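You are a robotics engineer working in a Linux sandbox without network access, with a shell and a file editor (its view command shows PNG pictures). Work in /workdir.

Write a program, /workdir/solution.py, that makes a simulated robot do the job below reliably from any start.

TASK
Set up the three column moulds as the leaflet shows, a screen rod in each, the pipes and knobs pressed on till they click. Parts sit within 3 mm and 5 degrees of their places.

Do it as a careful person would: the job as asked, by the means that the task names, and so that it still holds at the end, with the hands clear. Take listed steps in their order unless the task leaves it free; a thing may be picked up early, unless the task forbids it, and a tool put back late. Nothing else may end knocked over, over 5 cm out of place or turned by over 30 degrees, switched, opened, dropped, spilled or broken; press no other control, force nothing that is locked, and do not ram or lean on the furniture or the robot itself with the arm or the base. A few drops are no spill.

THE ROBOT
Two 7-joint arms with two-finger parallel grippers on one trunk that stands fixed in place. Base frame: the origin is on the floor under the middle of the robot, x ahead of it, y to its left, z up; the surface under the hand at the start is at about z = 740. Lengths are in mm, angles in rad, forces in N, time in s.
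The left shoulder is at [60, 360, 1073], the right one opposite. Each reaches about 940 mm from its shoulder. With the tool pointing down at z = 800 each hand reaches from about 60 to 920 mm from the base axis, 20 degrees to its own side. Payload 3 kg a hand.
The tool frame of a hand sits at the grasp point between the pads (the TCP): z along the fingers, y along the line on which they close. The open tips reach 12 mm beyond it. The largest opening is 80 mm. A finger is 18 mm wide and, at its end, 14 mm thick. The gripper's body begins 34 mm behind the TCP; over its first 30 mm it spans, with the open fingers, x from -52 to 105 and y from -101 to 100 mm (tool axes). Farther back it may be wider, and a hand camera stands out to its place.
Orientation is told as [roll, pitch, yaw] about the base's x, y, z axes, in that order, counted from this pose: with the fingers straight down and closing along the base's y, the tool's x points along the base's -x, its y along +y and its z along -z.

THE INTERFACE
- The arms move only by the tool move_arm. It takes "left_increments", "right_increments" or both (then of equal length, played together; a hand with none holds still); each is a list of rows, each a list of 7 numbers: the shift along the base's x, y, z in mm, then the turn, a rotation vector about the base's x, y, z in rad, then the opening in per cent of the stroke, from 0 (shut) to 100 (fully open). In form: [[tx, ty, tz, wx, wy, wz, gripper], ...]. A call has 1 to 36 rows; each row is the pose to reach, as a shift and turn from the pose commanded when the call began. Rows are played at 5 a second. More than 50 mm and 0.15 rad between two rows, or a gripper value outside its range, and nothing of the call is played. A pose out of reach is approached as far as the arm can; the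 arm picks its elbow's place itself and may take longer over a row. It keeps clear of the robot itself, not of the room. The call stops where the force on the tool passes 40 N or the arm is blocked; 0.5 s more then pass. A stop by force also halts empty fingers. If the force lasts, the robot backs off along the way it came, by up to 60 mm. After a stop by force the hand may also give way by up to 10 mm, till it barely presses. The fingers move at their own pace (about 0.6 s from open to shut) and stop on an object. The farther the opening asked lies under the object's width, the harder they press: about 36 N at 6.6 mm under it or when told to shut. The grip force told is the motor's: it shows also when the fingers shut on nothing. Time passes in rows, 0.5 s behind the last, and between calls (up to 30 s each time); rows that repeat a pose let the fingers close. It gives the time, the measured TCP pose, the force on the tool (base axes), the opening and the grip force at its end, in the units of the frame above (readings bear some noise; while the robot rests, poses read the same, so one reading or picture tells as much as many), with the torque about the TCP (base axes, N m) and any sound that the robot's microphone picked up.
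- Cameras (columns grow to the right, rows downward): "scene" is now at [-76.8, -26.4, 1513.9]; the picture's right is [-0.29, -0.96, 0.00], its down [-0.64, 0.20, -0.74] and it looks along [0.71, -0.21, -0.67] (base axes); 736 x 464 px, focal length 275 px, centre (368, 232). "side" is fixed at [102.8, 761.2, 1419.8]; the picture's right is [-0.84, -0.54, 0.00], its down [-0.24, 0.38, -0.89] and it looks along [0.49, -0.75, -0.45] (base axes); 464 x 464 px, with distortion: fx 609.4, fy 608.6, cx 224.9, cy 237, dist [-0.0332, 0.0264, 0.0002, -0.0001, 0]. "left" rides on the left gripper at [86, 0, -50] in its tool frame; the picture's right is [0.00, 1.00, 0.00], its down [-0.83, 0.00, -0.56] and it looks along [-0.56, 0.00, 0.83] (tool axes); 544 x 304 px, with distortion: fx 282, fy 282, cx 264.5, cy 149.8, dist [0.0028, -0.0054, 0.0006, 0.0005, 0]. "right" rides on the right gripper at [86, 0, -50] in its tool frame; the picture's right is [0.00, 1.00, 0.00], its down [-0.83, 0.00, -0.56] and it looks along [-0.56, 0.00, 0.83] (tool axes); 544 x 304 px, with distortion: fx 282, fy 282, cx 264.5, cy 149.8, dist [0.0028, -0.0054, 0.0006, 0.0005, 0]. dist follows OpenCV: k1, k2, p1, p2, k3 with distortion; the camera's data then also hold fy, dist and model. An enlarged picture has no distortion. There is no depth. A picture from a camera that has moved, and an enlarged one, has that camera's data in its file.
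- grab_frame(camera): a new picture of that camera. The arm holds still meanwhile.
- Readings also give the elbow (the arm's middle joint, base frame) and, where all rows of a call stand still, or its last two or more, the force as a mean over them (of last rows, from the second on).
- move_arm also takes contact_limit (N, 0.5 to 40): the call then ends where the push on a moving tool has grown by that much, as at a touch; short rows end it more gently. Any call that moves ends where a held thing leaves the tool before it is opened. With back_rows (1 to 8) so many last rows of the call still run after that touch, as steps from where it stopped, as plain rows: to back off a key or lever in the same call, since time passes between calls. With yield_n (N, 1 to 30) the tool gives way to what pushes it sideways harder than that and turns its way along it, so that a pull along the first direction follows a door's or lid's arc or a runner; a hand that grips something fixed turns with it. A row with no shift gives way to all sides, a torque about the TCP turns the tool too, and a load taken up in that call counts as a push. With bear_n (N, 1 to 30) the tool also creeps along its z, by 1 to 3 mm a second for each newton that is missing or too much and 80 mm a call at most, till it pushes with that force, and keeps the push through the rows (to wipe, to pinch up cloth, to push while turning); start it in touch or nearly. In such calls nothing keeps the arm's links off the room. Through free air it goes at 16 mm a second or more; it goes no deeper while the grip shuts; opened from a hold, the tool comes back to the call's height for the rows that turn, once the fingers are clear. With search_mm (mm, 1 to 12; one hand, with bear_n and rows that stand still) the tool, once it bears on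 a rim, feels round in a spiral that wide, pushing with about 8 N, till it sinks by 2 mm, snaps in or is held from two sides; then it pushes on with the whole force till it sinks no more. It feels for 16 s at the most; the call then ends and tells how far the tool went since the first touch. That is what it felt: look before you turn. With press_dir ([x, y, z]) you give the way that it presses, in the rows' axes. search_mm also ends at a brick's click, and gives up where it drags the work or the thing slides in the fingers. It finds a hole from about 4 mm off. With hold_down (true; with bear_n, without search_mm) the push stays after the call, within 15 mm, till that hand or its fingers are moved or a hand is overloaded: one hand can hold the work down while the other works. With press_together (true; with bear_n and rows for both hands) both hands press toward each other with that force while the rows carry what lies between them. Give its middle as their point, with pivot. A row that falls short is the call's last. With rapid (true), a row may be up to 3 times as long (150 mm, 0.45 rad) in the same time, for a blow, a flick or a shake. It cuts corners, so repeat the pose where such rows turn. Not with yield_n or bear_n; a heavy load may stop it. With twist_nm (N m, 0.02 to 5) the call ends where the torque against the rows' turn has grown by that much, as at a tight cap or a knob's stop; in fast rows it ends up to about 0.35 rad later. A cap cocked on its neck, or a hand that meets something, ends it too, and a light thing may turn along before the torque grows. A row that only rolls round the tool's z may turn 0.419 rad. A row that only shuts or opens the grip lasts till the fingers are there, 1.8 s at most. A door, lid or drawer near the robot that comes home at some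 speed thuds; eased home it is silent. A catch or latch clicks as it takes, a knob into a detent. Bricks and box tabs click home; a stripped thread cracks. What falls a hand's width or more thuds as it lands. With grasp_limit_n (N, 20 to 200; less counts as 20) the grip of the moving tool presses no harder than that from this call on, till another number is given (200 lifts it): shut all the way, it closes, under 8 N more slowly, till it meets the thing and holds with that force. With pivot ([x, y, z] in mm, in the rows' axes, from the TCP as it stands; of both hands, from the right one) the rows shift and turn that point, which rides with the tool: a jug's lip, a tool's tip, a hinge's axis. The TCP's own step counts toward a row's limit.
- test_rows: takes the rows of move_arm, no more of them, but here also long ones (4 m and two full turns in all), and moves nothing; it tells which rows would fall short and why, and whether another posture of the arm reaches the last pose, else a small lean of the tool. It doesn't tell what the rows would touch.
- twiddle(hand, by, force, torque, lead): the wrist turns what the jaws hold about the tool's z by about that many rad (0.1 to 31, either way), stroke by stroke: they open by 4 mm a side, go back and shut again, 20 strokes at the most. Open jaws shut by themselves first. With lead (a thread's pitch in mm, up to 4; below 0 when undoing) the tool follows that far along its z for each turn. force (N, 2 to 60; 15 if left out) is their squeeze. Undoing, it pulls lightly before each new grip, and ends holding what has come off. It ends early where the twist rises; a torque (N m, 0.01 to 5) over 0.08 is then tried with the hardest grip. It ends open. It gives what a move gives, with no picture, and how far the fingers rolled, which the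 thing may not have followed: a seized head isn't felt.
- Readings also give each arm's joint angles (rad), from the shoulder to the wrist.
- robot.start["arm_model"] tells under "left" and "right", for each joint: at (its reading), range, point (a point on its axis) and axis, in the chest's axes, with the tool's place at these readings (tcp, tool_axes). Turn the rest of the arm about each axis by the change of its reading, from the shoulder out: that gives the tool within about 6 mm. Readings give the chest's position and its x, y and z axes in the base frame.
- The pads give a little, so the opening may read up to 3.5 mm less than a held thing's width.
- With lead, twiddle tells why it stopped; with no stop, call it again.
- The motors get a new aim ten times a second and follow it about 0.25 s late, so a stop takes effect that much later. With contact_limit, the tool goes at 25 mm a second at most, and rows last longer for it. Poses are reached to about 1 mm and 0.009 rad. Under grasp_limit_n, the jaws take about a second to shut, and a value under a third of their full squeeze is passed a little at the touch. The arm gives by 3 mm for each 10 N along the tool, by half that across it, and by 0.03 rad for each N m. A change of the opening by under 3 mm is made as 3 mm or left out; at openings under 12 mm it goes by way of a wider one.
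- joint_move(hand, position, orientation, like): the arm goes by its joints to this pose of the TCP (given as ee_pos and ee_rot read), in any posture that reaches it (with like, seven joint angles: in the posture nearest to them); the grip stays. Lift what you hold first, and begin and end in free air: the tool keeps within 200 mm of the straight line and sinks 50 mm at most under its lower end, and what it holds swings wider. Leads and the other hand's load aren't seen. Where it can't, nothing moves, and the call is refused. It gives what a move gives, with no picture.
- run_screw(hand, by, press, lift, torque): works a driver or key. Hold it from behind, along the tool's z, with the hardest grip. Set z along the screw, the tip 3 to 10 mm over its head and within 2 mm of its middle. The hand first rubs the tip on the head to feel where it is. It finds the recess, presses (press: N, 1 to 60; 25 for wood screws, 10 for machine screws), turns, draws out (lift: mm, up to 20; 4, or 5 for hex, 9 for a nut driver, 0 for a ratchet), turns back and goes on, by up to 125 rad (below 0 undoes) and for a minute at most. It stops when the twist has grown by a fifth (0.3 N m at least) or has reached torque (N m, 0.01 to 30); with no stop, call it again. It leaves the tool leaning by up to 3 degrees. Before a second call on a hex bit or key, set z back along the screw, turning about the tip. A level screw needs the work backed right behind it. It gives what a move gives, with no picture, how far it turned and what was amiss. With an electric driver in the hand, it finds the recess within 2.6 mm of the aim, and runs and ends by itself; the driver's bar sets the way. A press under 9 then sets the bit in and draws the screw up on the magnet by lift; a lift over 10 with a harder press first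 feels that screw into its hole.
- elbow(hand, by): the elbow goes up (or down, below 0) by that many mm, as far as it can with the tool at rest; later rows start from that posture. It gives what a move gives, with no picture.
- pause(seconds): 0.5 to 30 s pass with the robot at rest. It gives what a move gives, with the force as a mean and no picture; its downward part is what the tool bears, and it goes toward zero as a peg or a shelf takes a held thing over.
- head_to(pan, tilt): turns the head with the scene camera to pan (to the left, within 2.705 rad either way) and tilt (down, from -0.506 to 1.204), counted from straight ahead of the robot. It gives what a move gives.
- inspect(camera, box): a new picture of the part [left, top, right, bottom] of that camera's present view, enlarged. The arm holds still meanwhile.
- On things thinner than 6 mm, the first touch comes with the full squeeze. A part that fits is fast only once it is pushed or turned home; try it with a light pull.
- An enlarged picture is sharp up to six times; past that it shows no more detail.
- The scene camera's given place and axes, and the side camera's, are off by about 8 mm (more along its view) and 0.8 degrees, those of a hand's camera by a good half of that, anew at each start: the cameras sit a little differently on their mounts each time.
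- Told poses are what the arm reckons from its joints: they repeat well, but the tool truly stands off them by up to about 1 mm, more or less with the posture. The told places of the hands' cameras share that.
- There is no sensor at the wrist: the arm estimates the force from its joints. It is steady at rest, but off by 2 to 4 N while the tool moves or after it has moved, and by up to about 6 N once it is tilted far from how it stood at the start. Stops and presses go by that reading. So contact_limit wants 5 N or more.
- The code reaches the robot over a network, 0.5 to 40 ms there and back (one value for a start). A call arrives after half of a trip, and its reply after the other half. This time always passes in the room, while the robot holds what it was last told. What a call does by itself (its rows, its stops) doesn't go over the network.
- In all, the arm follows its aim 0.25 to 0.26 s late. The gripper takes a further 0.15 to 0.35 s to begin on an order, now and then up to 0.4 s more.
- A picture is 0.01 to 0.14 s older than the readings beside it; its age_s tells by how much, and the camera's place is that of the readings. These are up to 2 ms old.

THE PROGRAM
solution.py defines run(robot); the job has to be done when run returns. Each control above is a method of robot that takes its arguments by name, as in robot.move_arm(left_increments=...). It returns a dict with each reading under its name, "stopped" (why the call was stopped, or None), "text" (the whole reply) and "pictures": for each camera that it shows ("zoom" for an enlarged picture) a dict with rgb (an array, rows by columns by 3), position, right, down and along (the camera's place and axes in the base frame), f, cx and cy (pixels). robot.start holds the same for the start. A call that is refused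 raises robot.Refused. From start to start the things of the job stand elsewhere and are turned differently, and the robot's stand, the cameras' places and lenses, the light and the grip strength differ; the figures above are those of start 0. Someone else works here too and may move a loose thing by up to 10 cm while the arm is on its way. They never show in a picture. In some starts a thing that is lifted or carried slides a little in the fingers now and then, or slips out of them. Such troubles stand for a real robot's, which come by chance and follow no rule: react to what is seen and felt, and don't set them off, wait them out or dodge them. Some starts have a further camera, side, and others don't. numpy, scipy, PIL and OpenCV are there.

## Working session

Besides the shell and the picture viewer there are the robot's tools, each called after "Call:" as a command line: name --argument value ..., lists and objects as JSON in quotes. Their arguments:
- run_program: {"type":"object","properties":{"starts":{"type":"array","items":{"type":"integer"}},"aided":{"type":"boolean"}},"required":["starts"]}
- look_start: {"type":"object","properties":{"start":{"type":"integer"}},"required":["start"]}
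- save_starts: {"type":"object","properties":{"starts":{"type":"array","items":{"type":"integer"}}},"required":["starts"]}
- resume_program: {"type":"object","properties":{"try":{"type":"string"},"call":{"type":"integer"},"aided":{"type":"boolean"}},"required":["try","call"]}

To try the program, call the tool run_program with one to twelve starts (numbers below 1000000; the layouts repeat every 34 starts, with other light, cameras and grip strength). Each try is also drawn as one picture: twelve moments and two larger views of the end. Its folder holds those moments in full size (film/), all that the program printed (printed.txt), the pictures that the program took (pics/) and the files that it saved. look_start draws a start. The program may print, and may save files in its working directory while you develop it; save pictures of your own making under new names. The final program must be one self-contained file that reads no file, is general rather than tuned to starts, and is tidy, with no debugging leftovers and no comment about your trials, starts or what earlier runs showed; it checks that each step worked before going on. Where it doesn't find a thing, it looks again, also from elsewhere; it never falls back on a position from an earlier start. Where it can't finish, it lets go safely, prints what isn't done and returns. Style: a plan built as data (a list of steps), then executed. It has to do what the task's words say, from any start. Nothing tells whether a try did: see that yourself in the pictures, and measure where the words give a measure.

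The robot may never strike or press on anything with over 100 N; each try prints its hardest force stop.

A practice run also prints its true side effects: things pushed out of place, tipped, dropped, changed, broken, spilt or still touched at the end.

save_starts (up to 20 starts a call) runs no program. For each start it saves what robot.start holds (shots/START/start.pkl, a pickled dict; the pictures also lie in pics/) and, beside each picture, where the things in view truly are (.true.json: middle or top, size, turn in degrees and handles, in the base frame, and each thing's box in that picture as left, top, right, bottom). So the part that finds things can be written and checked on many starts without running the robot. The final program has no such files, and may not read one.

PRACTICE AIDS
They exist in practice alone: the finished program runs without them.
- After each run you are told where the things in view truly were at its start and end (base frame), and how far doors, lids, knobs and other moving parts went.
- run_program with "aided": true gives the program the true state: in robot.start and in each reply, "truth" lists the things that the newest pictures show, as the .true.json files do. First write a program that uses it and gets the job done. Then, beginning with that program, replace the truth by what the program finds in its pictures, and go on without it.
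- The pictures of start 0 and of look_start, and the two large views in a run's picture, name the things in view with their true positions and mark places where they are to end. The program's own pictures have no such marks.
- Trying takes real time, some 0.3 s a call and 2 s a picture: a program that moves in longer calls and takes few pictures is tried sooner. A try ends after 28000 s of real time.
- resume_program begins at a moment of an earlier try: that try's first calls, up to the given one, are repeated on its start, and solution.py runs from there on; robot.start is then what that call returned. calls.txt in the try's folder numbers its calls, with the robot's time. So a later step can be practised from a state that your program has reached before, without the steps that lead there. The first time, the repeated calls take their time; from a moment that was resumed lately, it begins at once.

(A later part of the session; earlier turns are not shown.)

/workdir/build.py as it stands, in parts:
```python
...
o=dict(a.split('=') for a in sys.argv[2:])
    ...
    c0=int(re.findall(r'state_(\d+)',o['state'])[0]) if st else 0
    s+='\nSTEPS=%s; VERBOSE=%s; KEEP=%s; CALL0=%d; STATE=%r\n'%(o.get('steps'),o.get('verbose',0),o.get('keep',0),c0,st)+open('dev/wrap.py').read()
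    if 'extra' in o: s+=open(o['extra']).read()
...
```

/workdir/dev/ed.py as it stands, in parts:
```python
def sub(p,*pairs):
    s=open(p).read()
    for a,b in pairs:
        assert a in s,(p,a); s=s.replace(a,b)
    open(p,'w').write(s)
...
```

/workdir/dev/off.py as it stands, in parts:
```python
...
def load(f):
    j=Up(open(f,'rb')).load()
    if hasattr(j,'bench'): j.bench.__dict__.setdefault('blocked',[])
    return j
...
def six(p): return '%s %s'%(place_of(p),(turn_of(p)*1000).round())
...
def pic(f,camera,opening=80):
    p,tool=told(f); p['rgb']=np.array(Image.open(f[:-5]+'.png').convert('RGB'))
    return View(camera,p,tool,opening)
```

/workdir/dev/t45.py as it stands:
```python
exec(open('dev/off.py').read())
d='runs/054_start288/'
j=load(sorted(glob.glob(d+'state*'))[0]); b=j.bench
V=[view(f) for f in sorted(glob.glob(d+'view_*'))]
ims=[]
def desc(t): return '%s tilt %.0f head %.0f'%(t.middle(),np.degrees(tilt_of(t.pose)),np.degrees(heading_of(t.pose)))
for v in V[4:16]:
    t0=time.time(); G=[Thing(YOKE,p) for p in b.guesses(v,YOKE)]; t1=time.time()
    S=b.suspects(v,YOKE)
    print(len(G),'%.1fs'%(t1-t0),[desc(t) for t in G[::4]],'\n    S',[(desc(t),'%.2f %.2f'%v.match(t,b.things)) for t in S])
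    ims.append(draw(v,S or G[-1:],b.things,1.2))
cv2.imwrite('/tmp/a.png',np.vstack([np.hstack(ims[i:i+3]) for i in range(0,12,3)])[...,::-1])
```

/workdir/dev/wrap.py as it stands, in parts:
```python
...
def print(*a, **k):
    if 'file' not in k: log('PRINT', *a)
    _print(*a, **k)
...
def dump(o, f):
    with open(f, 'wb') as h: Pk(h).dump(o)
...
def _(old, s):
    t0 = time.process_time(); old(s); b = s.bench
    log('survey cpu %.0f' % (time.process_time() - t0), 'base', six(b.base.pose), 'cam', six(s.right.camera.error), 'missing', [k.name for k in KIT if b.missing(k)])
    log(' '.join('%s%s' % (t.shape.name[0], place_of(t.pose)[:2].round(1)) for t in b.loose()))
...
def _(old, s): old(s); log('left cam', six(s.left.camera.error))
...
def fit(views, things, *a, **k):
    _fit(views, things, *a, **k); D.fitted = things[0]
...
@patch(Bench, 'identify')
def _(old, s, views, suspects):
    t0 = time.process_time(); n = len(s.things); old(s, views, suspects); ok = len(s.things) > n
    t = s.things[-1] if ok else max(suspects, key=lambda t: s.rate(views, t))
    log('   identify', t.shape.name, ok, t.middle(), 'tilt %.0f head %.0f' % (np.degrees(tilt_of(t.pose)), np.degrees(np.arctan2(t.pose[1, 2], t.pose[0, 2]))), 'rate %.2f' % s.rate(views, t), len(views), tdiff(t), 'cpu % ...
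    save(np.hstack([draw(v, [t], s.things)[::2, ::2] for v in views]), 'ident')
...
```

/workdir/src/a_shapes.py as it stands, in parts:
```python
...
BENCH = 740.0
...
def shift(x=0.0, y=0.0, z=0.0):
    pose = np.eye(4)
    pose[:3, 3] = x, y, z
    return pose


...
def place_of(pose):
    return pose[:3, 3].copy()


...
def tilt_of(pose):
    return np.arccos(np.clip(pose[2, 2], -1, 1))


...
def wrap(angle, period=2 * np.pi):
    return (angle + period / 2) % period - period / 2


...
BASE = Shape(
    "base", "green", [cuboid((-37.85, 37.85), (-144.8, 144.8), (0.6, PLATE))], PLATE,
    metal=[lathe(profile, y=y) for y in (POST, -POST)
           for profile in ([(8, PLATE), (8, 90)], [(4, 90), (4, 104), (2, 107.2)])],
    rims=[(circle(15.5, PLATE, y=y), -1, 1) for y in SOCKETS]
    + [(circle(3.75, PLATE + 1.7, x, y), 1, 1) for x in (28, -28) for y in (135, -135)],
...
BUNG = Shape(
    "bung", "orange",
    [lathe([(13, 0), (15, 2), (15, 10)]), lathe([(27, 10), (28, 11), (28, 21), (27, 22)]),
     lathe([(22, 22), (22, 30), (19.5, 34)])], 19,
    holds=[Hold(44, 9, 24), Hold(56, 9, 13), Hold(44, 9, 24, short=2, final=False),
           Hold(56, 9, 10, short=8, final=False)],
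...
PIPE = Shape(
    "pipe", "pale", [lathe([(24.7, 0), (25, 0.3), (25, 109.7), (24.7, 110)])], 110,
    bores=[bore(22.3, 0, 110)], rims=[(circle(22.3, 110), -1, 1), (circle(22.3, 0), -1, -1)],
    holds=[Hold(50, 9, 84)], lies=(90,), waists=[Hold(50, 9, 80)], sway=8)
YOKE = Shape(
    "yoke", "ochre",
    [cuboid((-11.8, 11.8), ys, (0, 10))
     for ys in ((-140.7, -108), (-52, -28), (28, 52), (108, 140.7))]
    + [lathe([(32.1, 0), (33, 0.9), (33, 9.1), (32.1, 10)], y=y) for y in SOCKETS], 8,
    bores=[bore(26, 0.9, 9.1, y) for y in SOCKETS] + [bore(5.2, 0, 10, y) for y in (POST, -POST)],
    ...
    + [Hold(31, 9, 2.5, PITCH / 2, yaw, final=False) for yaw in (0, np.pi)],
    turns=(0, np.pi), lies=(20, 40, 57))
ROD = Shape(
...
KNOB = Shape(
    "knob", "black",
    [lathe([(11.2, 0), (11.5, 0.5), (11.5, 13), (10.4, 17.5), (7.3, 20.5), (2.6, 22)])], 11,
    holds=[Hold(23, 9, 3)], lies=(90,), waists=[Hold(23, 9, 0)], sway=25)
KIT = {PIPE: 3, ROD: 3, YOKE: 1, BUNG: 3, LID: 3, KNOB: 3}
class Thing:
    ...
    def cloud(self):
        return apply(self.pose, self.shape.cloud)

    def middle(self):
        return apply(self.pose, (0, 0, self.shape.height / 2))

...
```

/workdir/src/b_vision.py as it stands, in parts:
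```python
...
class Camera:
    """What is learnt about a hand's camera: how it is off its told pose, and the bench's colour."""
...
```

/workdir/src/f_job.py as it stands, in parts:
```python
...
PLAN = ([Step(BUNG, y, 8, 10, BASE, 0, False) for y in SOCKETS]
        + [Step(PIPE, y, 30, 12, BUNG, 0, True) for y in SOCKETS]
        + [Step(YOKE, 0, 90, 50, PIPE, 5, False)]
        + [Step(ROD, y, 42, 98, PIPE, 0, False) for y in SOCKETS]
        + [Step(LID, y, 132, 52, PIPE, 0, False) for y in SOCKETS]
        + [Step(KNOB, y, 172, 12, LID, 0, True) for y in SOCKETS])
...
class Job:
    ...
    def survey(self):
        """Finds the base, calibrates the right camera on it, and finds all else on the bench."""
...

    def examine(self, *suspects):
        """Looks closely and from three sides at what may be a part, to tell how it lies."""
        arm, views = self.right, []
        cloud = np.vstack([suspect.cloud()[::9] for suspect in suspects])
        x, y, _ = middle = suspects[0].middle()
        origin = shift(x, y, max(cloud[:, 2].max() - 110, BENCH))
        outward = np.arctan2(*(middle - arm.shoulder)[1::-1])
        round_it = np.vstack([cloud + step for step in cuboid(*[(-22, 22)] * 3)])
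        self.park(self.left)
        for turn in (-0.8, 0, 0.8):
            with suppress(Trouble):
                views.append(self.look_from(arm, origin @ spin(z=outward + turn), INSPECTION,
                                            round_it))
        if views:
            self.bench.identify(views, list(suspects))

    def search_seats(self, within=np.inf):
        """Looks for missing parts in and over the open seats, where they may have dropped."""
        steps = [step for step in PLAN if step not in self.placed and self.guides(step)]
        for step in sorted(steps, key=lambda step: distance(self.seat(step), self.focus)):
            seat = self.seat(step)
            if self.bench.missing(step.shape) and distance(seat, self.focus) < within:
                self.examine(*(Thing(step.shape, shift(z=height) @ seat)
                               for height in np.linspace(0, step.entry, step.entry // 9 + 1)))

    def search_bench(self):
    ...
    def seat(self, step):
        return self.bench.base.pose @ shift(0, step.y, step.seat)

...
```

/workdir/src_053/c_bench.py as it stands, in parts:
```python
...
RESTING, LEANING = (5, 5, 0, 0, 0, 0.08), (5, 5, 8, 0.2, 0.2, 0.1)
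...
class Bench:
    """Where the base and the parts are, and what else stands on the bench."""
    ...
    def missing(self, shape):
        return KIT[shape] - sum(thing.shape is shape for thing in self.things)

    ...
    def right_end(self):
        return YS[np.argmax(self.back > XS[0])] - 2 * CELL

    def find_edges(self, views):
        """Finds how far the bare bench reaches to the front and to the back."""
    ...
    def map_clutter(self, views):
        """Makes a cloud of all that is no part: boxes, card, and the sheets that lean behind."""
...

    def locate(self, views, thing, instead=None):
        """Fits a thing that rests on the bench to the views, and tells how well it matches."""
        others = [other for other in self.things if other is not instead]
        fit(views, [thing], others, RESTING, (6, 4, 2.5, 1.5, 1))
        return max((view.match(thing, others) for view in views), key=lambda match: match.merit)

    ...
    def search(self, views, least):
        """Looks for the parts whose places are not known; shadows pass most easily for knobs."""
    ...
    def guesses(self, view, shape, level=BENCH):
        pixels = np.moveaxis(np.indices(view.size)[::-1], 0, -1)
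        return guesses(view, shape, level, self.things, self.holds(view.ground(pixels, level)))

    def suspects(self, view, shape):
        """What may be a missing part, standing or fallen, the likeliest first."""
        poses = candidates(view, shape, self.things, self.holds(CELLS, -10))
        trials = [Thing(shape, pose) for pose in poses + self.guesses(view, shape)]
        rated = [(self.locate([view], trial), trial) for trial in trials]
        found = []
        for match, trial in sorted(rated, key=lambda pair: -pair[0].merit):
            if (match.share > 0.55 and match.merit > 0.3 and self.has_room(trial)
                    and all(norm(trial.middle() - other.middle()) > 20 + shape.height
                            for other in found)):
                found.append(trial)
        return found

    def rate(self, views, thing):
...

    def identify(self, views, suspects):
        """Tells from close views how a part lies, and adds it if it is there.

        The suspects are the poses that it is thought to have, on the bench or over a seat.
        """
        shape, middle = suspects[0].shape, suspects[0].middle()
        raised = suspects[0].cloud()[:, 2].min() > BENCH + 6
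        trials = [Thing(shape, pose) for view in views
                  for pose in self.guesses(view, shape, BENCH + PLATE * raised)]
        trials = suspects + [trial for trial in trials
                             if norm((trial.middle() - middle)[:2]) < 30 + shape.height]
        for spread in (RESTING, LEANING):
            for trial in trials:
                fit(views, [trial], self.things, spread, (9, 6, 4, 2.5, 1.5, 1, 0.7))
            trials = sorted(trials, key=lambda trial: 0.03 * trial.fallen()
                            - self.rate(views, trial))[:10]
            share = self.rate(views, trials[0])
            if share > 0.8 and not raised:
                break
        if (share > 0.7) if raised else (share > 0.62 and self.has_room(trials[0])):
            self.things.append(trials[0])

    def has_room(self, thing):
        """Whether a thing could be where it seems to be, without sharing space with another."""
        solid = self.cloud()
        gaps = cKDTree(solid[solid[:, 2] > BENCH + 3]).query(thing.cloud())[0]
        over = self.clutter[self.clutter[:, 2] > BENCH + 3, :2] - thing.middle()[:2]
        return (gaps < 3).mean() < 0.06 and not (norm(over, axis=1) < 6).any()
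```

```bash
cd /workdir; python - <<'E'
import sys; sys.path.insert(0,'dev')
from ed import sub
sub('src/c_bench.py',('''    def locate(self, views, thing, instead=None):
        """Fits a thing that rests on the bench to the views, and tells how well it matches."""
        others = [other for other in self.things if other is not instead]
        fit(views, [thing], others, RESTING, (6, 4, 2.5, 1.5, 1))
''','''    def locate(self, views, thing, instead=None, spread=RESTING):
        """Fits a thing on the bench to the views, and tells how well it matches."""
        others = [other for other in self.things if other is not instead]
        fit(views, [thing], others, spread, (6, 4, 2.5, 1.5, 1))
'''),('''        """What may be a missing part, standing or fallen, the likeliest first."""''','''        """What may be a missing part, standing, fallen or leaning, the likeliest first."""'''),
('''        trials = [Thing(shape, pose) for pose in poses + self.guesses(view, shape)]
        rated = [(self.locate([view], trial), trial) for trial in trials]
        found = []
        for match, trial in sorted(rated, key=lambda pair: -pair[0].merit):
            if (match.share > 0.55 and match.merit > 0.3 and self.has_room(trial)
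                    and all(norm(trial.middle() - other.middle()) > 20 + shape.height
                            for other in found)):
                found.append(trial)
        return found
''','''        trials, found = [Thing(shape, pose) for pose in poses + self.guesses(view, shape)], []
        for spread, least in ((RESTING, 0.55), (LEANING, 0.7)):
            rated = [(self.locate([view], trial, spread=spread), trial) for trial in trials]
            for match, trial in sorted(rated, key=lambda pair: -pair[0].merit):
                if (match.share > least and match.merit > 0.3 and self.has_room(trial)
                        and all(norm(trial.middle() - other.middle()) > 20 + shape.height
                                for other in found)):
                    found.append(trial)
        return found
'''),('''    def identify(self, views, suspects):''','''    def identify(self, views, suspects, raised):'''),
('''        The suspects are the poses that it is thought to have, on the bench or over a seat.
''','''        The suspects are the poses that it is thought to have, on the bench or raised over a seat.
'''),('''        raised = suspects[0].cloud()[:, 2].min() > BENCH + 6
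''',''))
sub('src/f_job.py',("def examine(self, *suspects):","def examine(self, *suspects, raised=False):"),
("self.bench.identify(views, list(suspects))","self.bench.identify(views, list(suspects), raised)"),
('''                self.examine(*(Thing(step.shape, shift(z=height) @ seat)
                               for height in np.linspace(0, step.entry, step.entry // 9 + 1)))
''','''                heights = np.linspace(0, step.entry, step.entry // 9 + 1)
                self.examine(*(Thing(step.shape, shift(z=height) @ seat) for height in heights),
                             raised=True)
'''))
sub('src/a_shapes.py',("lies=(20, 40, 57))","lies=(22, 45, 68))"))
sub('dev/wrap.py',("def _(old, s, views, suspects):\n    t0 = time.process_time(); n = len(s.things); old(s, views, suspects)","def _(old, s, views, suspects, raised):\n    t0 = time.process_time(); n = len(s.things); old(s, views, suspects, raised)"))
E
python dev/t45.py | grep "  S"
cat > dev/t46.py <<'E'
exec(open('dev/t26.py').read().split("if __name__")[0])
from multiprocessing import Pool
def one(d):
    j,V=survey(d); b=j.bench; out=d[5:]; t0=time.time()
    for s in KIT:
        for k,v in enumerate(V):
            for t in b.suspects(v,s): out+='\n    %s v%d %s tilt %.0f %.2f %.2f'%(s.name,k,t.middle().round(),np.degrees(tilt_of(t.pose)),*v.match(t,b.things))
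    return out+'  %.0fs'%(time.time()-t0)
if __name__=='__main__':
  with Pool(2) as p: print('\n'.join(p.map(one,sys.argv[1:])))
E
python dev/t46.py runs/042_start{103,126,139,147,149,165} runs/052_start{30,70,77,84}
```

```text
    S [('[ 777.18 -317.11  780.11] tilt 58 head -179', '0.64 0.87')]
    S [('[ 778.18 -314.71  778.25] tilt 58 head -179', '0.70 0.86')]
    S [('[ 778.26 -315.79  781.2 ] tilt 58 head -179', '0.64 0.83')]
    S [('[ 780.26 -316.7   781.32] tilt 58 head -179', '0.63 0.86')]
    S []
    S []
    S [('[ 776.28 -319.07  770.68] tilt 57 head -180', '0.73 0.86')]
    S []
    S [('[ 776.56 -319.49  771.14] tilt 58 head -180', '0.66 0.86')]
    S [('[ 777.49 -319.99  769.66] tilt 57 head -180', '0.72 0.86')]
    S [('[ 778.07 -317.87  768.81] tilt 58 head -180', '0.75 0.86')]
    S []
042_start103
    knob v2 [845. 156. 751.] tilt 5 0.45 0.92
    knob v3 [807.  92. 752.] tilt 4 0.70 0.57
    knob v5 [807. 102. 750.] tilt 5 0.67 0.67  20s
042_start126
    knob v0 [ 901. -163.  753.] tilt 21 0.74 0.77
    knob v1 [ 611. -260.  748.] tilt 25 1.00 0.77
    knob v1 [ 536. -640.  752.] tilt 14 0.79 0.65
    knob v2 [ 615. -250.  743.] tilt 2 1.00 0.80
    knob v2 [ 970. -152.  751.] tilt 90 0.90 0.56
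    knob v3 [ 968. -152.  756.] tilt 89 0.84 0.64
    knob v3 [ 893. -157.  753.] tilt 83 0.70 0.61
    knob v3 [815.  94. 749.] tilt 3 0.68 0.62
    knob v4 [ 891. -148.  753.] tilt 87 0.75 0.58
    knob v4 [ 745. -170.  759.] tilt 2 0.49 0.72
    knob v5 [808. 101. 751.] tilt 5 0.62 0.65  24s
042_start139
    knob v2 [835. 142. 752.] tilt 1 0.59 0.79  30s
042_start147
    knob v2 [837. 144. 750.] tilt 2 0.55 0.72
    knob v3 [810.  94. 752.] tilt 4 0.70 0.59
    knob v3 [ 775. -348.  753.] tilt 112 0.69 0.52
    knob v5 [808. 102. 750.] tilt 7 0.64 0.64  28s
042_start149
    knob v2 [833. 138. 752.] tilt 2 0.61 0.79
    knob v3 [ 533. -290.  750.] tilt 15 0.70 0.64
    knob v3 [809.  92. 749.] tilt 4 0.70 0.63
    knob v5 [806.  98. 751.] tilt 8 0.62 0.65  24s
042_start165
    knob v0 [ 993. -162.  751.] tilt 17 0.96 0.60
    knob v2 [ 533. -464.  754.] tilt 14 0.73 0.75
    knob v2 [845. 157. 751.] tilt 6 0.47 0.85
    knob v2 [697.  68. 751.] tilt 13 0.47 0.74
    knob v3 [ 533. -290.  751.] tilt 14 0.67 0.66
    knob v5 [805. 100. 750.] tilt 7 0.59 0.68  21s
052_start30
    knob v1 [ 678. -182.  752.] tilt 89 0.59 0.75
    knob v1 [ 890. -148.  753.] tilt 84 0.74 0.57
    knob v2 [ 675. -179.  751.] tilt 7 0.80 0.64
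    knob v2 [677.  69. 752.] tilt 8 0.53 0.69
    knob v2 [ 535. -479.  751.] tilt 10 0.72 0.64
    knob v3 [531. 244. 754.] tilt 16 0.68 0.72  28s
052_start70
    knob v2 [ 879. -206.  752.] tilt 101 0.60 0.77
    knob v2 [832. 140. 751.] tilt 2 0.61 0.72
    knob v2 [705.  57. 751.] tilt 5 0.37 0.89
    knob v3 [ 532. -301.  753.] tilt 16 0.73 0.57
    knob v3 [532. 239. 751.] tilt 14 0.73 0.63  27s
052_start77
    knob v2 [ 537. -466.  751.] tilt 15 0.81 0.69
    knob v2 [832. 138. 751.] tilt 1 0.59 0.74
    knob v2 [676.  72. 750.] tilt 26 0.49 0.91
    knob v2 [ 959. -145.  751.] tilt 89 0.48 0.74
    knob v3 [532. 249. 753.] tilt 13 0.80 0.72  23s
052_start84
    knob v1 [ 972. -157.  751.] tilt 96 0.99 0.58
    knob v2 [832. 138. 751.] tilt 3 0.61 0.70
    knob v3 [ 532. -297.  751.] tilt 15 0.60 0.66
    knob v3 [ 771. -361.  753.] tilt 106 0.59 0.56  26s
```

```bash
cd /workdir; python - <<'E'
import sys; sys.path.insert(0,'dev')
from ed import sub
sub('src/c_bench.py',('''                    found.append(trial)
        return found
''','''                    found.append(trial)
            if found or shape is KNOB:
                break
        return found
'''))
E
grep -H "identify" runs/0[2-5]*/log.txt | grep -v 054_ | sed -E 's/runs\/([0-9]+_start[0-9]+)\/log.txt: +[0-9]+ +[0-9]+ +identify/\1/' | awk '{print}' | grep -E "knob" | cut -c1-170; echo; grep -H "identify" runs/0[2-5]*/log.txt | grep -v "054_\|knob" | grep -oE "identify \w+ \w+|rate [0-9.]+" | paste - - | sort | awk '{a[$2" "$3]=a[$2" "$3]" "$5} END{for(k in a) print k,a[k]}'
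```

```text
022_start38 knob True [ 660.09 -212.79  751.  ] tilt 0 head 0 rate 0.89 3 true[661.0, -212.0, 751.0] tilt 0 d=[-0.91 -0.79  0.  ] cpu 1
022_start38 knob True [ 693.56 -353.2   751.  ] tilt 0 head 0 rate 0.94 3 true[695.0, -353.0, 751.0] tilt 0 d=[-1.44 -0.2   0.  ] cpu 1
022_start38 knob True [ 693.17 -352.74  751.  ] tilt 0 head 0 rate 0.90 3 true[694.0, -352.0, 751.0] tilt 0 d=[-0.83 -0.74  0.  ] cpu 1
026_start44 knob True [ 824.33 -228.48  924.99] tilt 1 head -175 rate 0.94 3 true[824.0, -230.0, 925.0] tilt 0 d=[ 0.33  1.52 -0.01] cpu 0
026_start44 knob True [ 824.37 -309.39  924.99] tilt 1 head 176 rate 0.95 3 true[824.0, -311.0, 924.0] tilt 0 d=[0.37 1.61 0.99] cpu 0
026_start44 knob True [ 825.61 -387.61  924.98] tilt 2 head 62 rate 0.90 3 true[825.0, -389.0, 924.0] tilt 0 d=[0.61 1.39 0.98] cpu 0
031_start83 knob False [795.56  87.44 753.9 ] tilt 8 head -156 rate 0.53 3 true[646.0, -261.0, 751.0] tilt 0 d=[149.56 348.44   2.9 ] cpu 0
031_start83 knob False [ 820.52 -475.78  749.29] tilt 1 head -13 rate 0.04 3 true[646.0, -261.0, 751.0] tilt 0 d=[ 174.52 -214.78   -1.71] cpu 0
031_start83 knob False [ 878.4  -135.41  748.26] tilt 2 head 64 rate 0.06 3 true[646.0, -261.0, 751.0] tilt 0 d=[232.4  125.59  -2.74] cpu 0
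031_start83 knob False [793.96  85.72 754.37] tilt 5 head -14 rate 0.54 3 true[646.0, -261.0, 751.0] tilt 0 d=[147.96 346.72   3.37] cpu 0
031_start83 knob False [833.91 154.12 753.27] tilt 3 head -33 rate 0.08 3 true[646.0, -261.0, 751.0] tilt 0 d=[187.91 415.12   2.27] cpu 0
031_start83 knob True [ 589.72 -265.64  751.  ] tilt 0 head 0 rate 0.85 3 true[589.0, -266.0, 751.0] tilt 0 d=[0.72 0.36 0.  ] cpu 0
033_start26 knob True [ 587.62 -318.61  751.  ] tilt 0 head 0 rate 0.94 3 true[587.0, -318.0, 751.0] tilt 0 d=[ 0.62 -0.61  0.  ] cpu 1
041_start229 knob True [ 684.09 -233.54  751.  ] tilt 0 head 0 rate 0.94 3 true[685.0, -234.0, 751.0] tilt 0 d=[-0.91  0.46  0.  ] cpu 1
042_start126 knob False [ 970.02 -149.58  746.  ] tilt 93 head 154 rate 0.27 3 true[657.0, -300.0, 751.0] tilt 0 d=[313.02 150.42  -5.  ] cpu 2
042_start126 knob False [ 900.94 -159.44  747.34] tilt 90 head -132 rate 0.04 3 true[657.0, -300.0, 751.0] tilt 0 d=[243.94 140.56  -3.66] cpu 0
042_start126 knob False [ 969.31 -150.63  751.5 ] tilt 90 head 147 rate 0.19 3 true[657.0, -300.0, 751.0] tilt 0 d=[312.31 149.37   0.5 ] cpu 1
042_start126 knob False [ 876.34 -121.24  748.7 ] tilt 91 head 119 rate 0.31 3 true[657.0, -300.0, 751.0] tilt 0 d=[219.34 178.76  -2.3 ] cpu 0
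042_start126 knob True [ 612.32 -252.28  751.  ] tilt 0 head 0 rate 0.94 3 true[612.0, -252.0, 751.0] tilt 0 d=[ 0.32 -0.28  0.  ] cpu 1
044_start33 knob False [ 677.2  -337.84  744.51] tilt 105 head 52 rate 0.22 3 true[606.0, -325.0, 751.0] tilt 0 d=[ 71.2  -12.84  -6.49] cpu 1
044_start33 knob False [683.35 135.47 744.07] tilt 20 head -75 rate 0.39 3 true[614.0, -263.0, 751.0] tilt 0 d=[ 69.35 398.47  -6.93] cpu 0
044_start33 knob False [681.43  75.75 749.57] tilt 7 head 132 rate 0.59 3 true[614.0, -263.0, 751.0] tilt 0 d=[ 67.43 338.75  -1.43] cpu 0
044_start33 knob True [ 615.22 -262.91  751.  ] tilt 4 head 130 rate 0.77 3 true[614.0, -263.0, 751.0] tilt 0 d=[1.22 0.09 0.  ] cpu 1
052_start229 knob True [ 647.84 -176.22  751.  ] tilt 0 head 0 rate 0.95 3 true[649.0, -176.0, 751.0] tilt 0 d=[-1.16 -0.22  0.  ] cpu 1
052_start30 knob True [ 613.95 -262.94  751.  ] tilt 0 head 0 rate 0.82 3 true[615.0, -262.0, 751.0] tilt 0 d=[-1.05 -0.94  0.  ] cpu 0
052_start33 knob True [ 589.54 -380.09  751.  ] tilt 0 head 0 rate 0.88 3 true[588.0, -380.0, 751.0] tilt 0 d=[ 1.54 -0.09  0.  ] cpu 1
052_start33 knob False [681.62  75.93 748.52] tilt 11 head 112 rate 0.55 3 true[614.0, -263.0, 751.0] tilt 0 d=[ 67.62 338.93  -2.48] cpu 0
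052_start33 knob False [835.02 155.87 753.67] tilt 4 head 4 rate 0.06 3 true[614.0, -263.0, 751.0] tilt 0 d=[221.02 418.87   2.67] cpu 0
052_start33 knob False [ 676.1  -338.52  746.2 ] tilt 114 head 56 rate 0.27 3 true[606.0, -325.0, 751.0] tilt 0 d=[ 70.1  -13.52  -4.8 ] cpu 1
052_start33 knob False [ 953.57 -138.58  749.16] tilt 16 head -79 rate 0.22 3 true[614.0, -263.0, 751.0] tilt 0 d=[339.57 124.42  -1.84] cpu 0
052_start33 knob False [682.45 136.53 742.62] tilt 9 head -99 rate 0.48 3 true[614.0, -263.0, 751.0] tilt 0 d=[ 68.45 399.53  -8.38] cpu 0
052_start33 knob False [794.54  86.52 755.51] tilt 10 head -147 rate 0.51 3 true[614.0, -263.0, 751.0] tilt 0 d=[180.54 349.52   4.51] cpu 0
052_start33 knob False [681.47  75.77 749.59] tilt 8 head 126 rate 0.53 3 true[614.0, -263.0, 751.0] tilt 0 d=[ 67.47 338.77  -1.41] cpu 0
052_start33 knob True [ 615.49 -262.79  751.09] tilt 3 head -137 rate 0.85 3 true[614.0, -263.0, 751.0] tilt 0 d=[1.49 0.21 0.09] cpu 1
052_start82 knob True [ 610.81 -229.11  751.  ] tilt 0 head 0 rate 0.80 3 true[611.0, -229.0, 751.0] tilt 0 d=[-0.19 -0.11  0.  ] cpu 1

bung True  0.72 0.73 0.76 0.78 0.79 0.82 0.82 0.82 0.83 0.83 0.83 0.88 0.88 0.90 0.90 0.91 0.93 0.93 0.93 0.94 0.94 0.94 0.95 0.95 0.95 0.95 0.95 0.95 0.95 0.95 0.95 0.95 0.95 0.95 0.95 0.95 0.96 0.96 0.96 0.96 0.96 0.96 0.96 0.96 0.96 0.96 0.96 0.96 0.96 0.96 0.96 0.96 0.96
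yoke True  0.74 0.79 0.81 0.82 0.83 0.85 0.90
rod True  0.82 0.88 0.95 0.95
lid True  0.88 0.93 0.94 0.95 0.95 0.95 0.95 0.96 0.96 0.96
pipe True  0.76 0.78 0.85 0.89 0.90 0.90 0.91 0.92 0.92
```

```bash
cd /workdir; python - <<'E'
import sys; sys.path.insert(0,'dev')
from ed import sub
sub('src/c_bench.py',("""        if (share > 0.7) if raised else (share > 0.62 and self.has_room(trials[0])):
""","""        enough = 0.7 if raised or shape is KNOB else 0.62
        if share > enough and (raised or self.has_room(trials[0])):
"""))
E
wc -l runs/054_start288/calls.txt; sed -n '185,192p;235,240p' runs/054_start288/calls.txt; cat > dev/t47.py <<'E'
exec(open('dev/off.py').read())
d='runs/053_start288/'; j=load('runs/054_start288/state_0051.pkl'); cam=j.right.camera=Camera()
V0=pic(d+'pics/005_right.json',cam)
close=[pic(f,cam) for f in sorted(glob.glob(d+'pics/*_zoom.json'))[:4]]
V=[pic(d+'pics/%03d_right.json'%k,cam) for k in (17,20,22,24,27,29)]
base=Thing(BASE,shift(824.5,-310,740))
fit(close, [base], [], (10, 10, 0, 0, 0, 0.05), (12, 10, 8, 6, 4), camera_spread=(8, 8, 8, 0, 0, 0))
fit(close + V, [base], [], (3, 3, 0, 0, 0, 0.02), (4, 3, 2, 1, 0.7, 0.5, 0.5), camera_spread=(4, 4, 4, 0.01, 0.01, 0.01))
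b=j.bench=Bench(base); b.search(V,0.7); b.find_edges(V); j.right.wall=b.right_end(); b.search(V,0.5); b.map_clutter(V)
print(six(base.pose),six(cam.error),[k.name for k in KIT if b.missing(k)])
b.things=[t for t in b.things if t.shape not in (BUNG,PIPE,YOKE)]; j.placed={}
for st in PLAN[:6]:
    t=Thing(st.shape,j.seat(st)); t.seated=True; b.things.append(t); j.placed[st]=t
j.focus=shift(740,-280,850); j.origin=shift(*place_of(base.pose))
class Pk(pickle.Pickler):
    def persistent_id(s,o):
        if isinstance(o,Shape): return o.name
        if o is ROB: return 'robot'
        if o is Job: return 'class _Job'
        if isinstance(o,type) and globals().get(o.__name__) is o and o.__module__==Job.__module__: return 'class '+o.__name__
class R: pass
ROB=R()
for a in j.arms: a.robot=ROB
import os; os.makedirs('/tmp/st',exist_ok=True)
with open('/tmp/st/state_0237.pkl','wb') as h: Pk(h).dump(j)
E
python dev/t47.py; python build.py dev state=/tmp/st/state_0237.pkl steps=7 keep=1
```

```text
334 runs/054_start288/calls.txt
185 294.6 s move_arm
186 296.4 s move_arm
187 298.4 s move_arm
188 299.1 s move_arm
189 299.1 s grab_frame
190 299.1 s grab_frame
191 301.4 s move_arm
192 304.1 s move_arm
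235 387.5 s grab_frame
236 390.8 s move_arm
237 390.8 s grab_frame
238 395.0 s move_arm
239 395.0 s inspect
240 397.2 s move_arm
[ 826.05 -310.57  740.  ] [ 0.  0. -1.] [ 4.03 -4.45  9.13] [3. 1. 6.] []
2017 lines
```

Call:
resume_program --try "054_start288" --call 237 --aided true

```text
start 288: the program ran to its end; ended at 577 s after 90 calls; force stops 1, the hardest at 40 N; side effects: none; picture: runs/055_start288/film.png
truly, at the start (base frame, mm): foot bung middle [655.0, 12.0, 757.0], turned -71.0 degrees; flower screen rod middle [626.0, -460.0, 811.0], turned -110.0 degrees; guide lid middle [637.0, -630.0, 750.0], turned -107.0 degrees; foot bung middle [736.0, 25.0, 757.0], turned -92.0 degrees; flower screen rod middle [689.0, -527.0, 811.0], turned -93.0 degrees; guide lid middle [747.0, -600.0, 750.0], turned -97.0 degrees; foot bung middle [874.0, -1.0, 757.0], turned -104.0 degrees; flower screen rod middle [857.0, -520.0, 811.0], turned -92.0 degrees; guide lid middle [852.0, -611.0, 750.0], turned -104.0 degrees; pipe yoke middle [740.0, -321.0, 745.0], turned -84.0 degrees; mould pipe middle [621.0, -72.0, 795.0], turned -8.0 degrees; pull knob middle [598.0, -263.0, 751.0], turned 21.0 degrees; mould pipe middle [712.0, -103.0, 795.0], turned 18.0 degrees; pull knob middle [663.0, -329.0, 751.0], turned -15.0 degrees; mould pipe middle [804.0, -105.0, 795.0], turned -30.0 degrees; pull knob middle [594.0, -335.0, 751.0], turned -24.0 degrees
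truly, at the end (base frame, mm): foot bung middle [826.0, -309.0, 765.0], turned 37.0 degrees; flower screen rod middle [627.0, -460.0, 811.0], turned -110.0 degrees; guide lid middle [637.0, -630.0, 750.0], turned -107.0 degrees; foot bung middle [826.0, -230.0, 765.0], turned -122.0 degrees; flower screen rod middle [689.0, -527.0, 811.0], turned -93.0 degrees; guide lid middle [747.0, -600.0, 750.0], turned -97.0 degrees; foot bung middle [826.0, -390.0, 765.0], turned -137.0 degrees; flower screen rod middle [857.0, -520.0, 811.0], turned -92.0 degrees; guide lid middle [852.0, -611.0, 750.0], turned -104.0 degrees; pipe yoke middle [825.0, -310.0, 835.0], turned -90.0 degrees; mould pipe middle [826.0, -309.0, 825.0], turned 24.0 degrees; pull knob middle [598.0, -263.0, 751.0], turned 21.0 degrees; mould pipe middle [826.0, -230.0, 825.0], turned 50.0 degrees; pull knob middle [663.0, -329.0, 751.0], turned -15.0 degrees; mould pipe middle [826.0, -390.0, 825.0], turned -58.0 degrees; pull knob middle [594.0, -335.0, 751.0], turned -24.0 degrees
truly, parts that move: brown mailer front wall turns from 90 (shut) to 0 (open) degrees: 0 at the start, 0 to 0 on the way, 0 at the end; brown mailer right front ear turns from 90 (shut) to 0 (open) degrees: -0 at the start, -0 to -0 on the way, -0 at the end
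Trying again, as the fingers missed the yoke.
Trying again, as the yoke left the fingers.
Not done: the rod at +80 mm along the base.
Not done: the rod at +0 mm along the base.
Not done: the rod at -80 mm along the base.
Not done: the lid at +80 mm along the base.
Not done: the lid at +0 mm along the base.
Not done: the lid at -80 mm along the base.
Not done: the knob at +80 mm along the base.
Not done: the knob at +0 mm along the base.
Not done: the knob at -80 mm along the base.
END placed 7 real 298 s cpu 49
```

```bash
cd /workdir; cut -c1-240 runs/055_start288/log.txt | head -60
```

```text
 237     0 == STEP 6 yoke 0
 237     0    missing ['yoke'] focus [ 740. -280.  850.]
 239   393    suspects yoke ['[ 776.07 -311.52  772.13] 68 (0.77 0.80)'] cpu 3
 245   403    identify yoke True [ 778.97 -311.59  769.78] tilt 57 head -180 rate 0.88 3 true[778.0, -311.0, 770.0] tilt 57 d=[ 0.97 -0.59 -0.22] cpu 14
 245   403    still missing [] adopted 0
 245   403       tilted pipe yoke [778.0, -311.0, 770.0] 57
 245   403 fetch right yoke [ 783.16 -311.58] lean 0.00 hold 31 0.0 [ 720. -112.] cost 119
 247   422    sight [ 0.83 -0.06] 0.51 0.95 true[778.0, -311.0, 770.0] tilt 57 d=[ 1.8  -0.65 -0.22]
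 249   426    sight [-0.17  0.1 ] 0.49 0.94 true[778.0, -311.0, 770.0] tilt 57 d=[ 1.63 -0.55 -0.22]
 251   430    lower True F [ 2.7 -2.4  4.6] tcp [ 772.27 -352.43  775.8 ] w 48.9
 252   431       ! stopped in row 1 (right hand): the force on the tool passed its limit at 40 N (the readings are from after the stop); the commanded pose is now the measured one [] t: 430.9
left_ee_pos: [450.0, 429.1, 1099.6]
left_ee_rot: [0.0, 0.0, 0.0]
left_force: [-0.7, -1.0, 1.6]
left_mean force: [-0.51, -1.03, 1.56]
left_ft_torque: [-0.01, -0.03, 0.08]
left_gripper_width: 62.4
left_gripper_force: 0.2
left_joint angles: [-0.206, -0.489, 0.028, 2.487, 0.014, 1.143, -0.187]
left_elbow: [-12.7, 342.1, 1391.0]
right_ee_pos: [764.7, -351.1, 779.8]
right_ee_rot: [-0.002, 1.005, -3.131]
right_force: [2.0, -2.1, 9.4]
right_mean force: [-5.72, -2.91, 10.48]
right_ft_torque: [0.1, 0.74, -0.04]
right_gripper_width: 0.0
right_gripper_force: 25.3
right_joint angles: [-0.785, 1.105, 0.815, 1.749, -2.866, 0.487, -1.012]
right_elbow: [320.0, -535.0, 1164.9]
right joints allow a turn about the tool's z of: [3.84, -2.618]
chest position: [-0.0, -0.0, 1073.2]
chest axes: [[1.0, 0.0, 0.0001], [0.0, 1.0, 0.0], [-0.0001, 0.0, 1.0]]
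head pan, tilt: [-0.246, 0.73]
stops so far: 1, the hardest at 40 N
stopped in row 1 (right hand): the force on the tool passed its limit at 40 N (the readings are from after the stop); the commanded pose is now the measured one
 253   432    NOGRIP F [ 2.1 -2.4  9.8] tcp [ 765.37 -351.43  781.  ] w 0.0 aim [ 765.27 -351.53  780.9 ] q [-0.79  1.1   0.81  1.75 -2.87  0.48 -1.01]
 254   434 PRINT Trying again, as the fingers missed the yoke.
 254   434    missing ['yoke'] focus [ 765.97 -351.23  781.1 ]
 258   443    suspects yoke ['[ 766.56 -302.38  766.23] 45 (0.88 0.80)'] cpu 3
 260   450    UNTWIST right [-0.98 -0.36  0.67  2.35  0.25  1.09 -0.47] > [-0.29 -0.28  0.02  2.36  0.01  1.06 -0.27] tool moved [0.3 0.1 1.2]
 266   457    identify yoke True [ 770.27 -302.45  759.78] tilt 29 head 180 rate 0.80 3 true[769.0, -302.0, 760.0] tilt 28 d=[ 1.27 -0.45 -0.22] cpu 13
 266   457    still missing [] adopted 0
 266   457       tilted pipe yoke [769.0, -302.0, 760.0] 28
 266   457 fetch right yoke [ 772.67 -302.47] lean 0.00 hold 31 0.0 [ 720. -160.] cost 98
 268   474    sight [0.74 0.38] 0.32 0.92 true[769.0, -302.0, 760.0] tilt 28 d=[ 2.01 -0.07 -0.22]
 270   478    sight [ 0.02 -0.35] 0.55 0.96 true[769.0, -302.0, 760.0] tilt 28 d=[ 2.04 -0.42 -0.22]
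 272   482    lower True F [2.8 1.4 2.1] tcp [ 766.27 -261.93  768.3 ] w 48.5
 273   484    held [-0.44 -0.02  0.25] [-1. -4.  2.] w 29.4 grip 34.3 q [ 0.21  0.86 -0.12  1.81 -0.28 -0.02  0.45] bend -0.03
 275   488    inhand [-0.36  0.08 -0.07] [ 2. 12.  0.] 0.39 1.00 true[719.0, -160.0, 779.0] tilt 1 d=[ 0.29 -0.13 -0.69]
 277   491    lower True F [-1.   1.9  3.7] tcp [ 719.57 -119.93  755.4 ] w 29.4
 277   491    let go F [-1.   1.9  3.7] tcp [ 719.57 -119.93  755.4 ] w 29.4 bend 0.70 q [ 0.25  0.92  0.12  1.52 -0.16  0.7   0.44]
 279   495 fetch right yoke [ 720. -160.] lean 0.00 hold 31 0.0 [ 672. -136.] cost 100
 281   496    sight [0.26 0.07] 0.99 0.90 true[719.0, -159.0, 745.0] tilt 0 d=[ 1.26 -0.93  0.  ]
 283   499    sight [-0.02 -0.03] 0.67 0.98 true[719.0, -159.0, 745.0] tilt 0 d=[ 1.23 -0.97  0.  ]
 285   502    lower True F [1.8 0.9 4.8] tcp [ 720.67 -119.63  754.6 ] w 49.4
 286   503    held [ 0.49 -0.    0.1 ] [0. 0. 0.] w 29.4 grip 33.9 q [ 0.25  0.93  0.12  1.51 -0.14  0.72  0.43] bend 0.71
 288   508    inhand [-0.26  0.01 -0.47] [ 2. 10. -1.] 0.42 0.99 true[671.0, -135.0, 778.0] tilt 0 d=[ 0.51 -1.05 -0.49]
 290   510    lower True F [-0.3  2.   1.2] tcp [672.47 -95.63 755.3 ] w 29.4
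 290   510    let go F [-0.3  2.   1.2] tcp [672.47 -95.63 755.3 ] w 29.4 bend 0.61 q [ 0.29  0.83  0.13  1.7  -0.17  0.62  0.52]
 292   514 fetch right yoke [ 672. -136.] lean 0.00 hold 66 0.0 final cost 52
```

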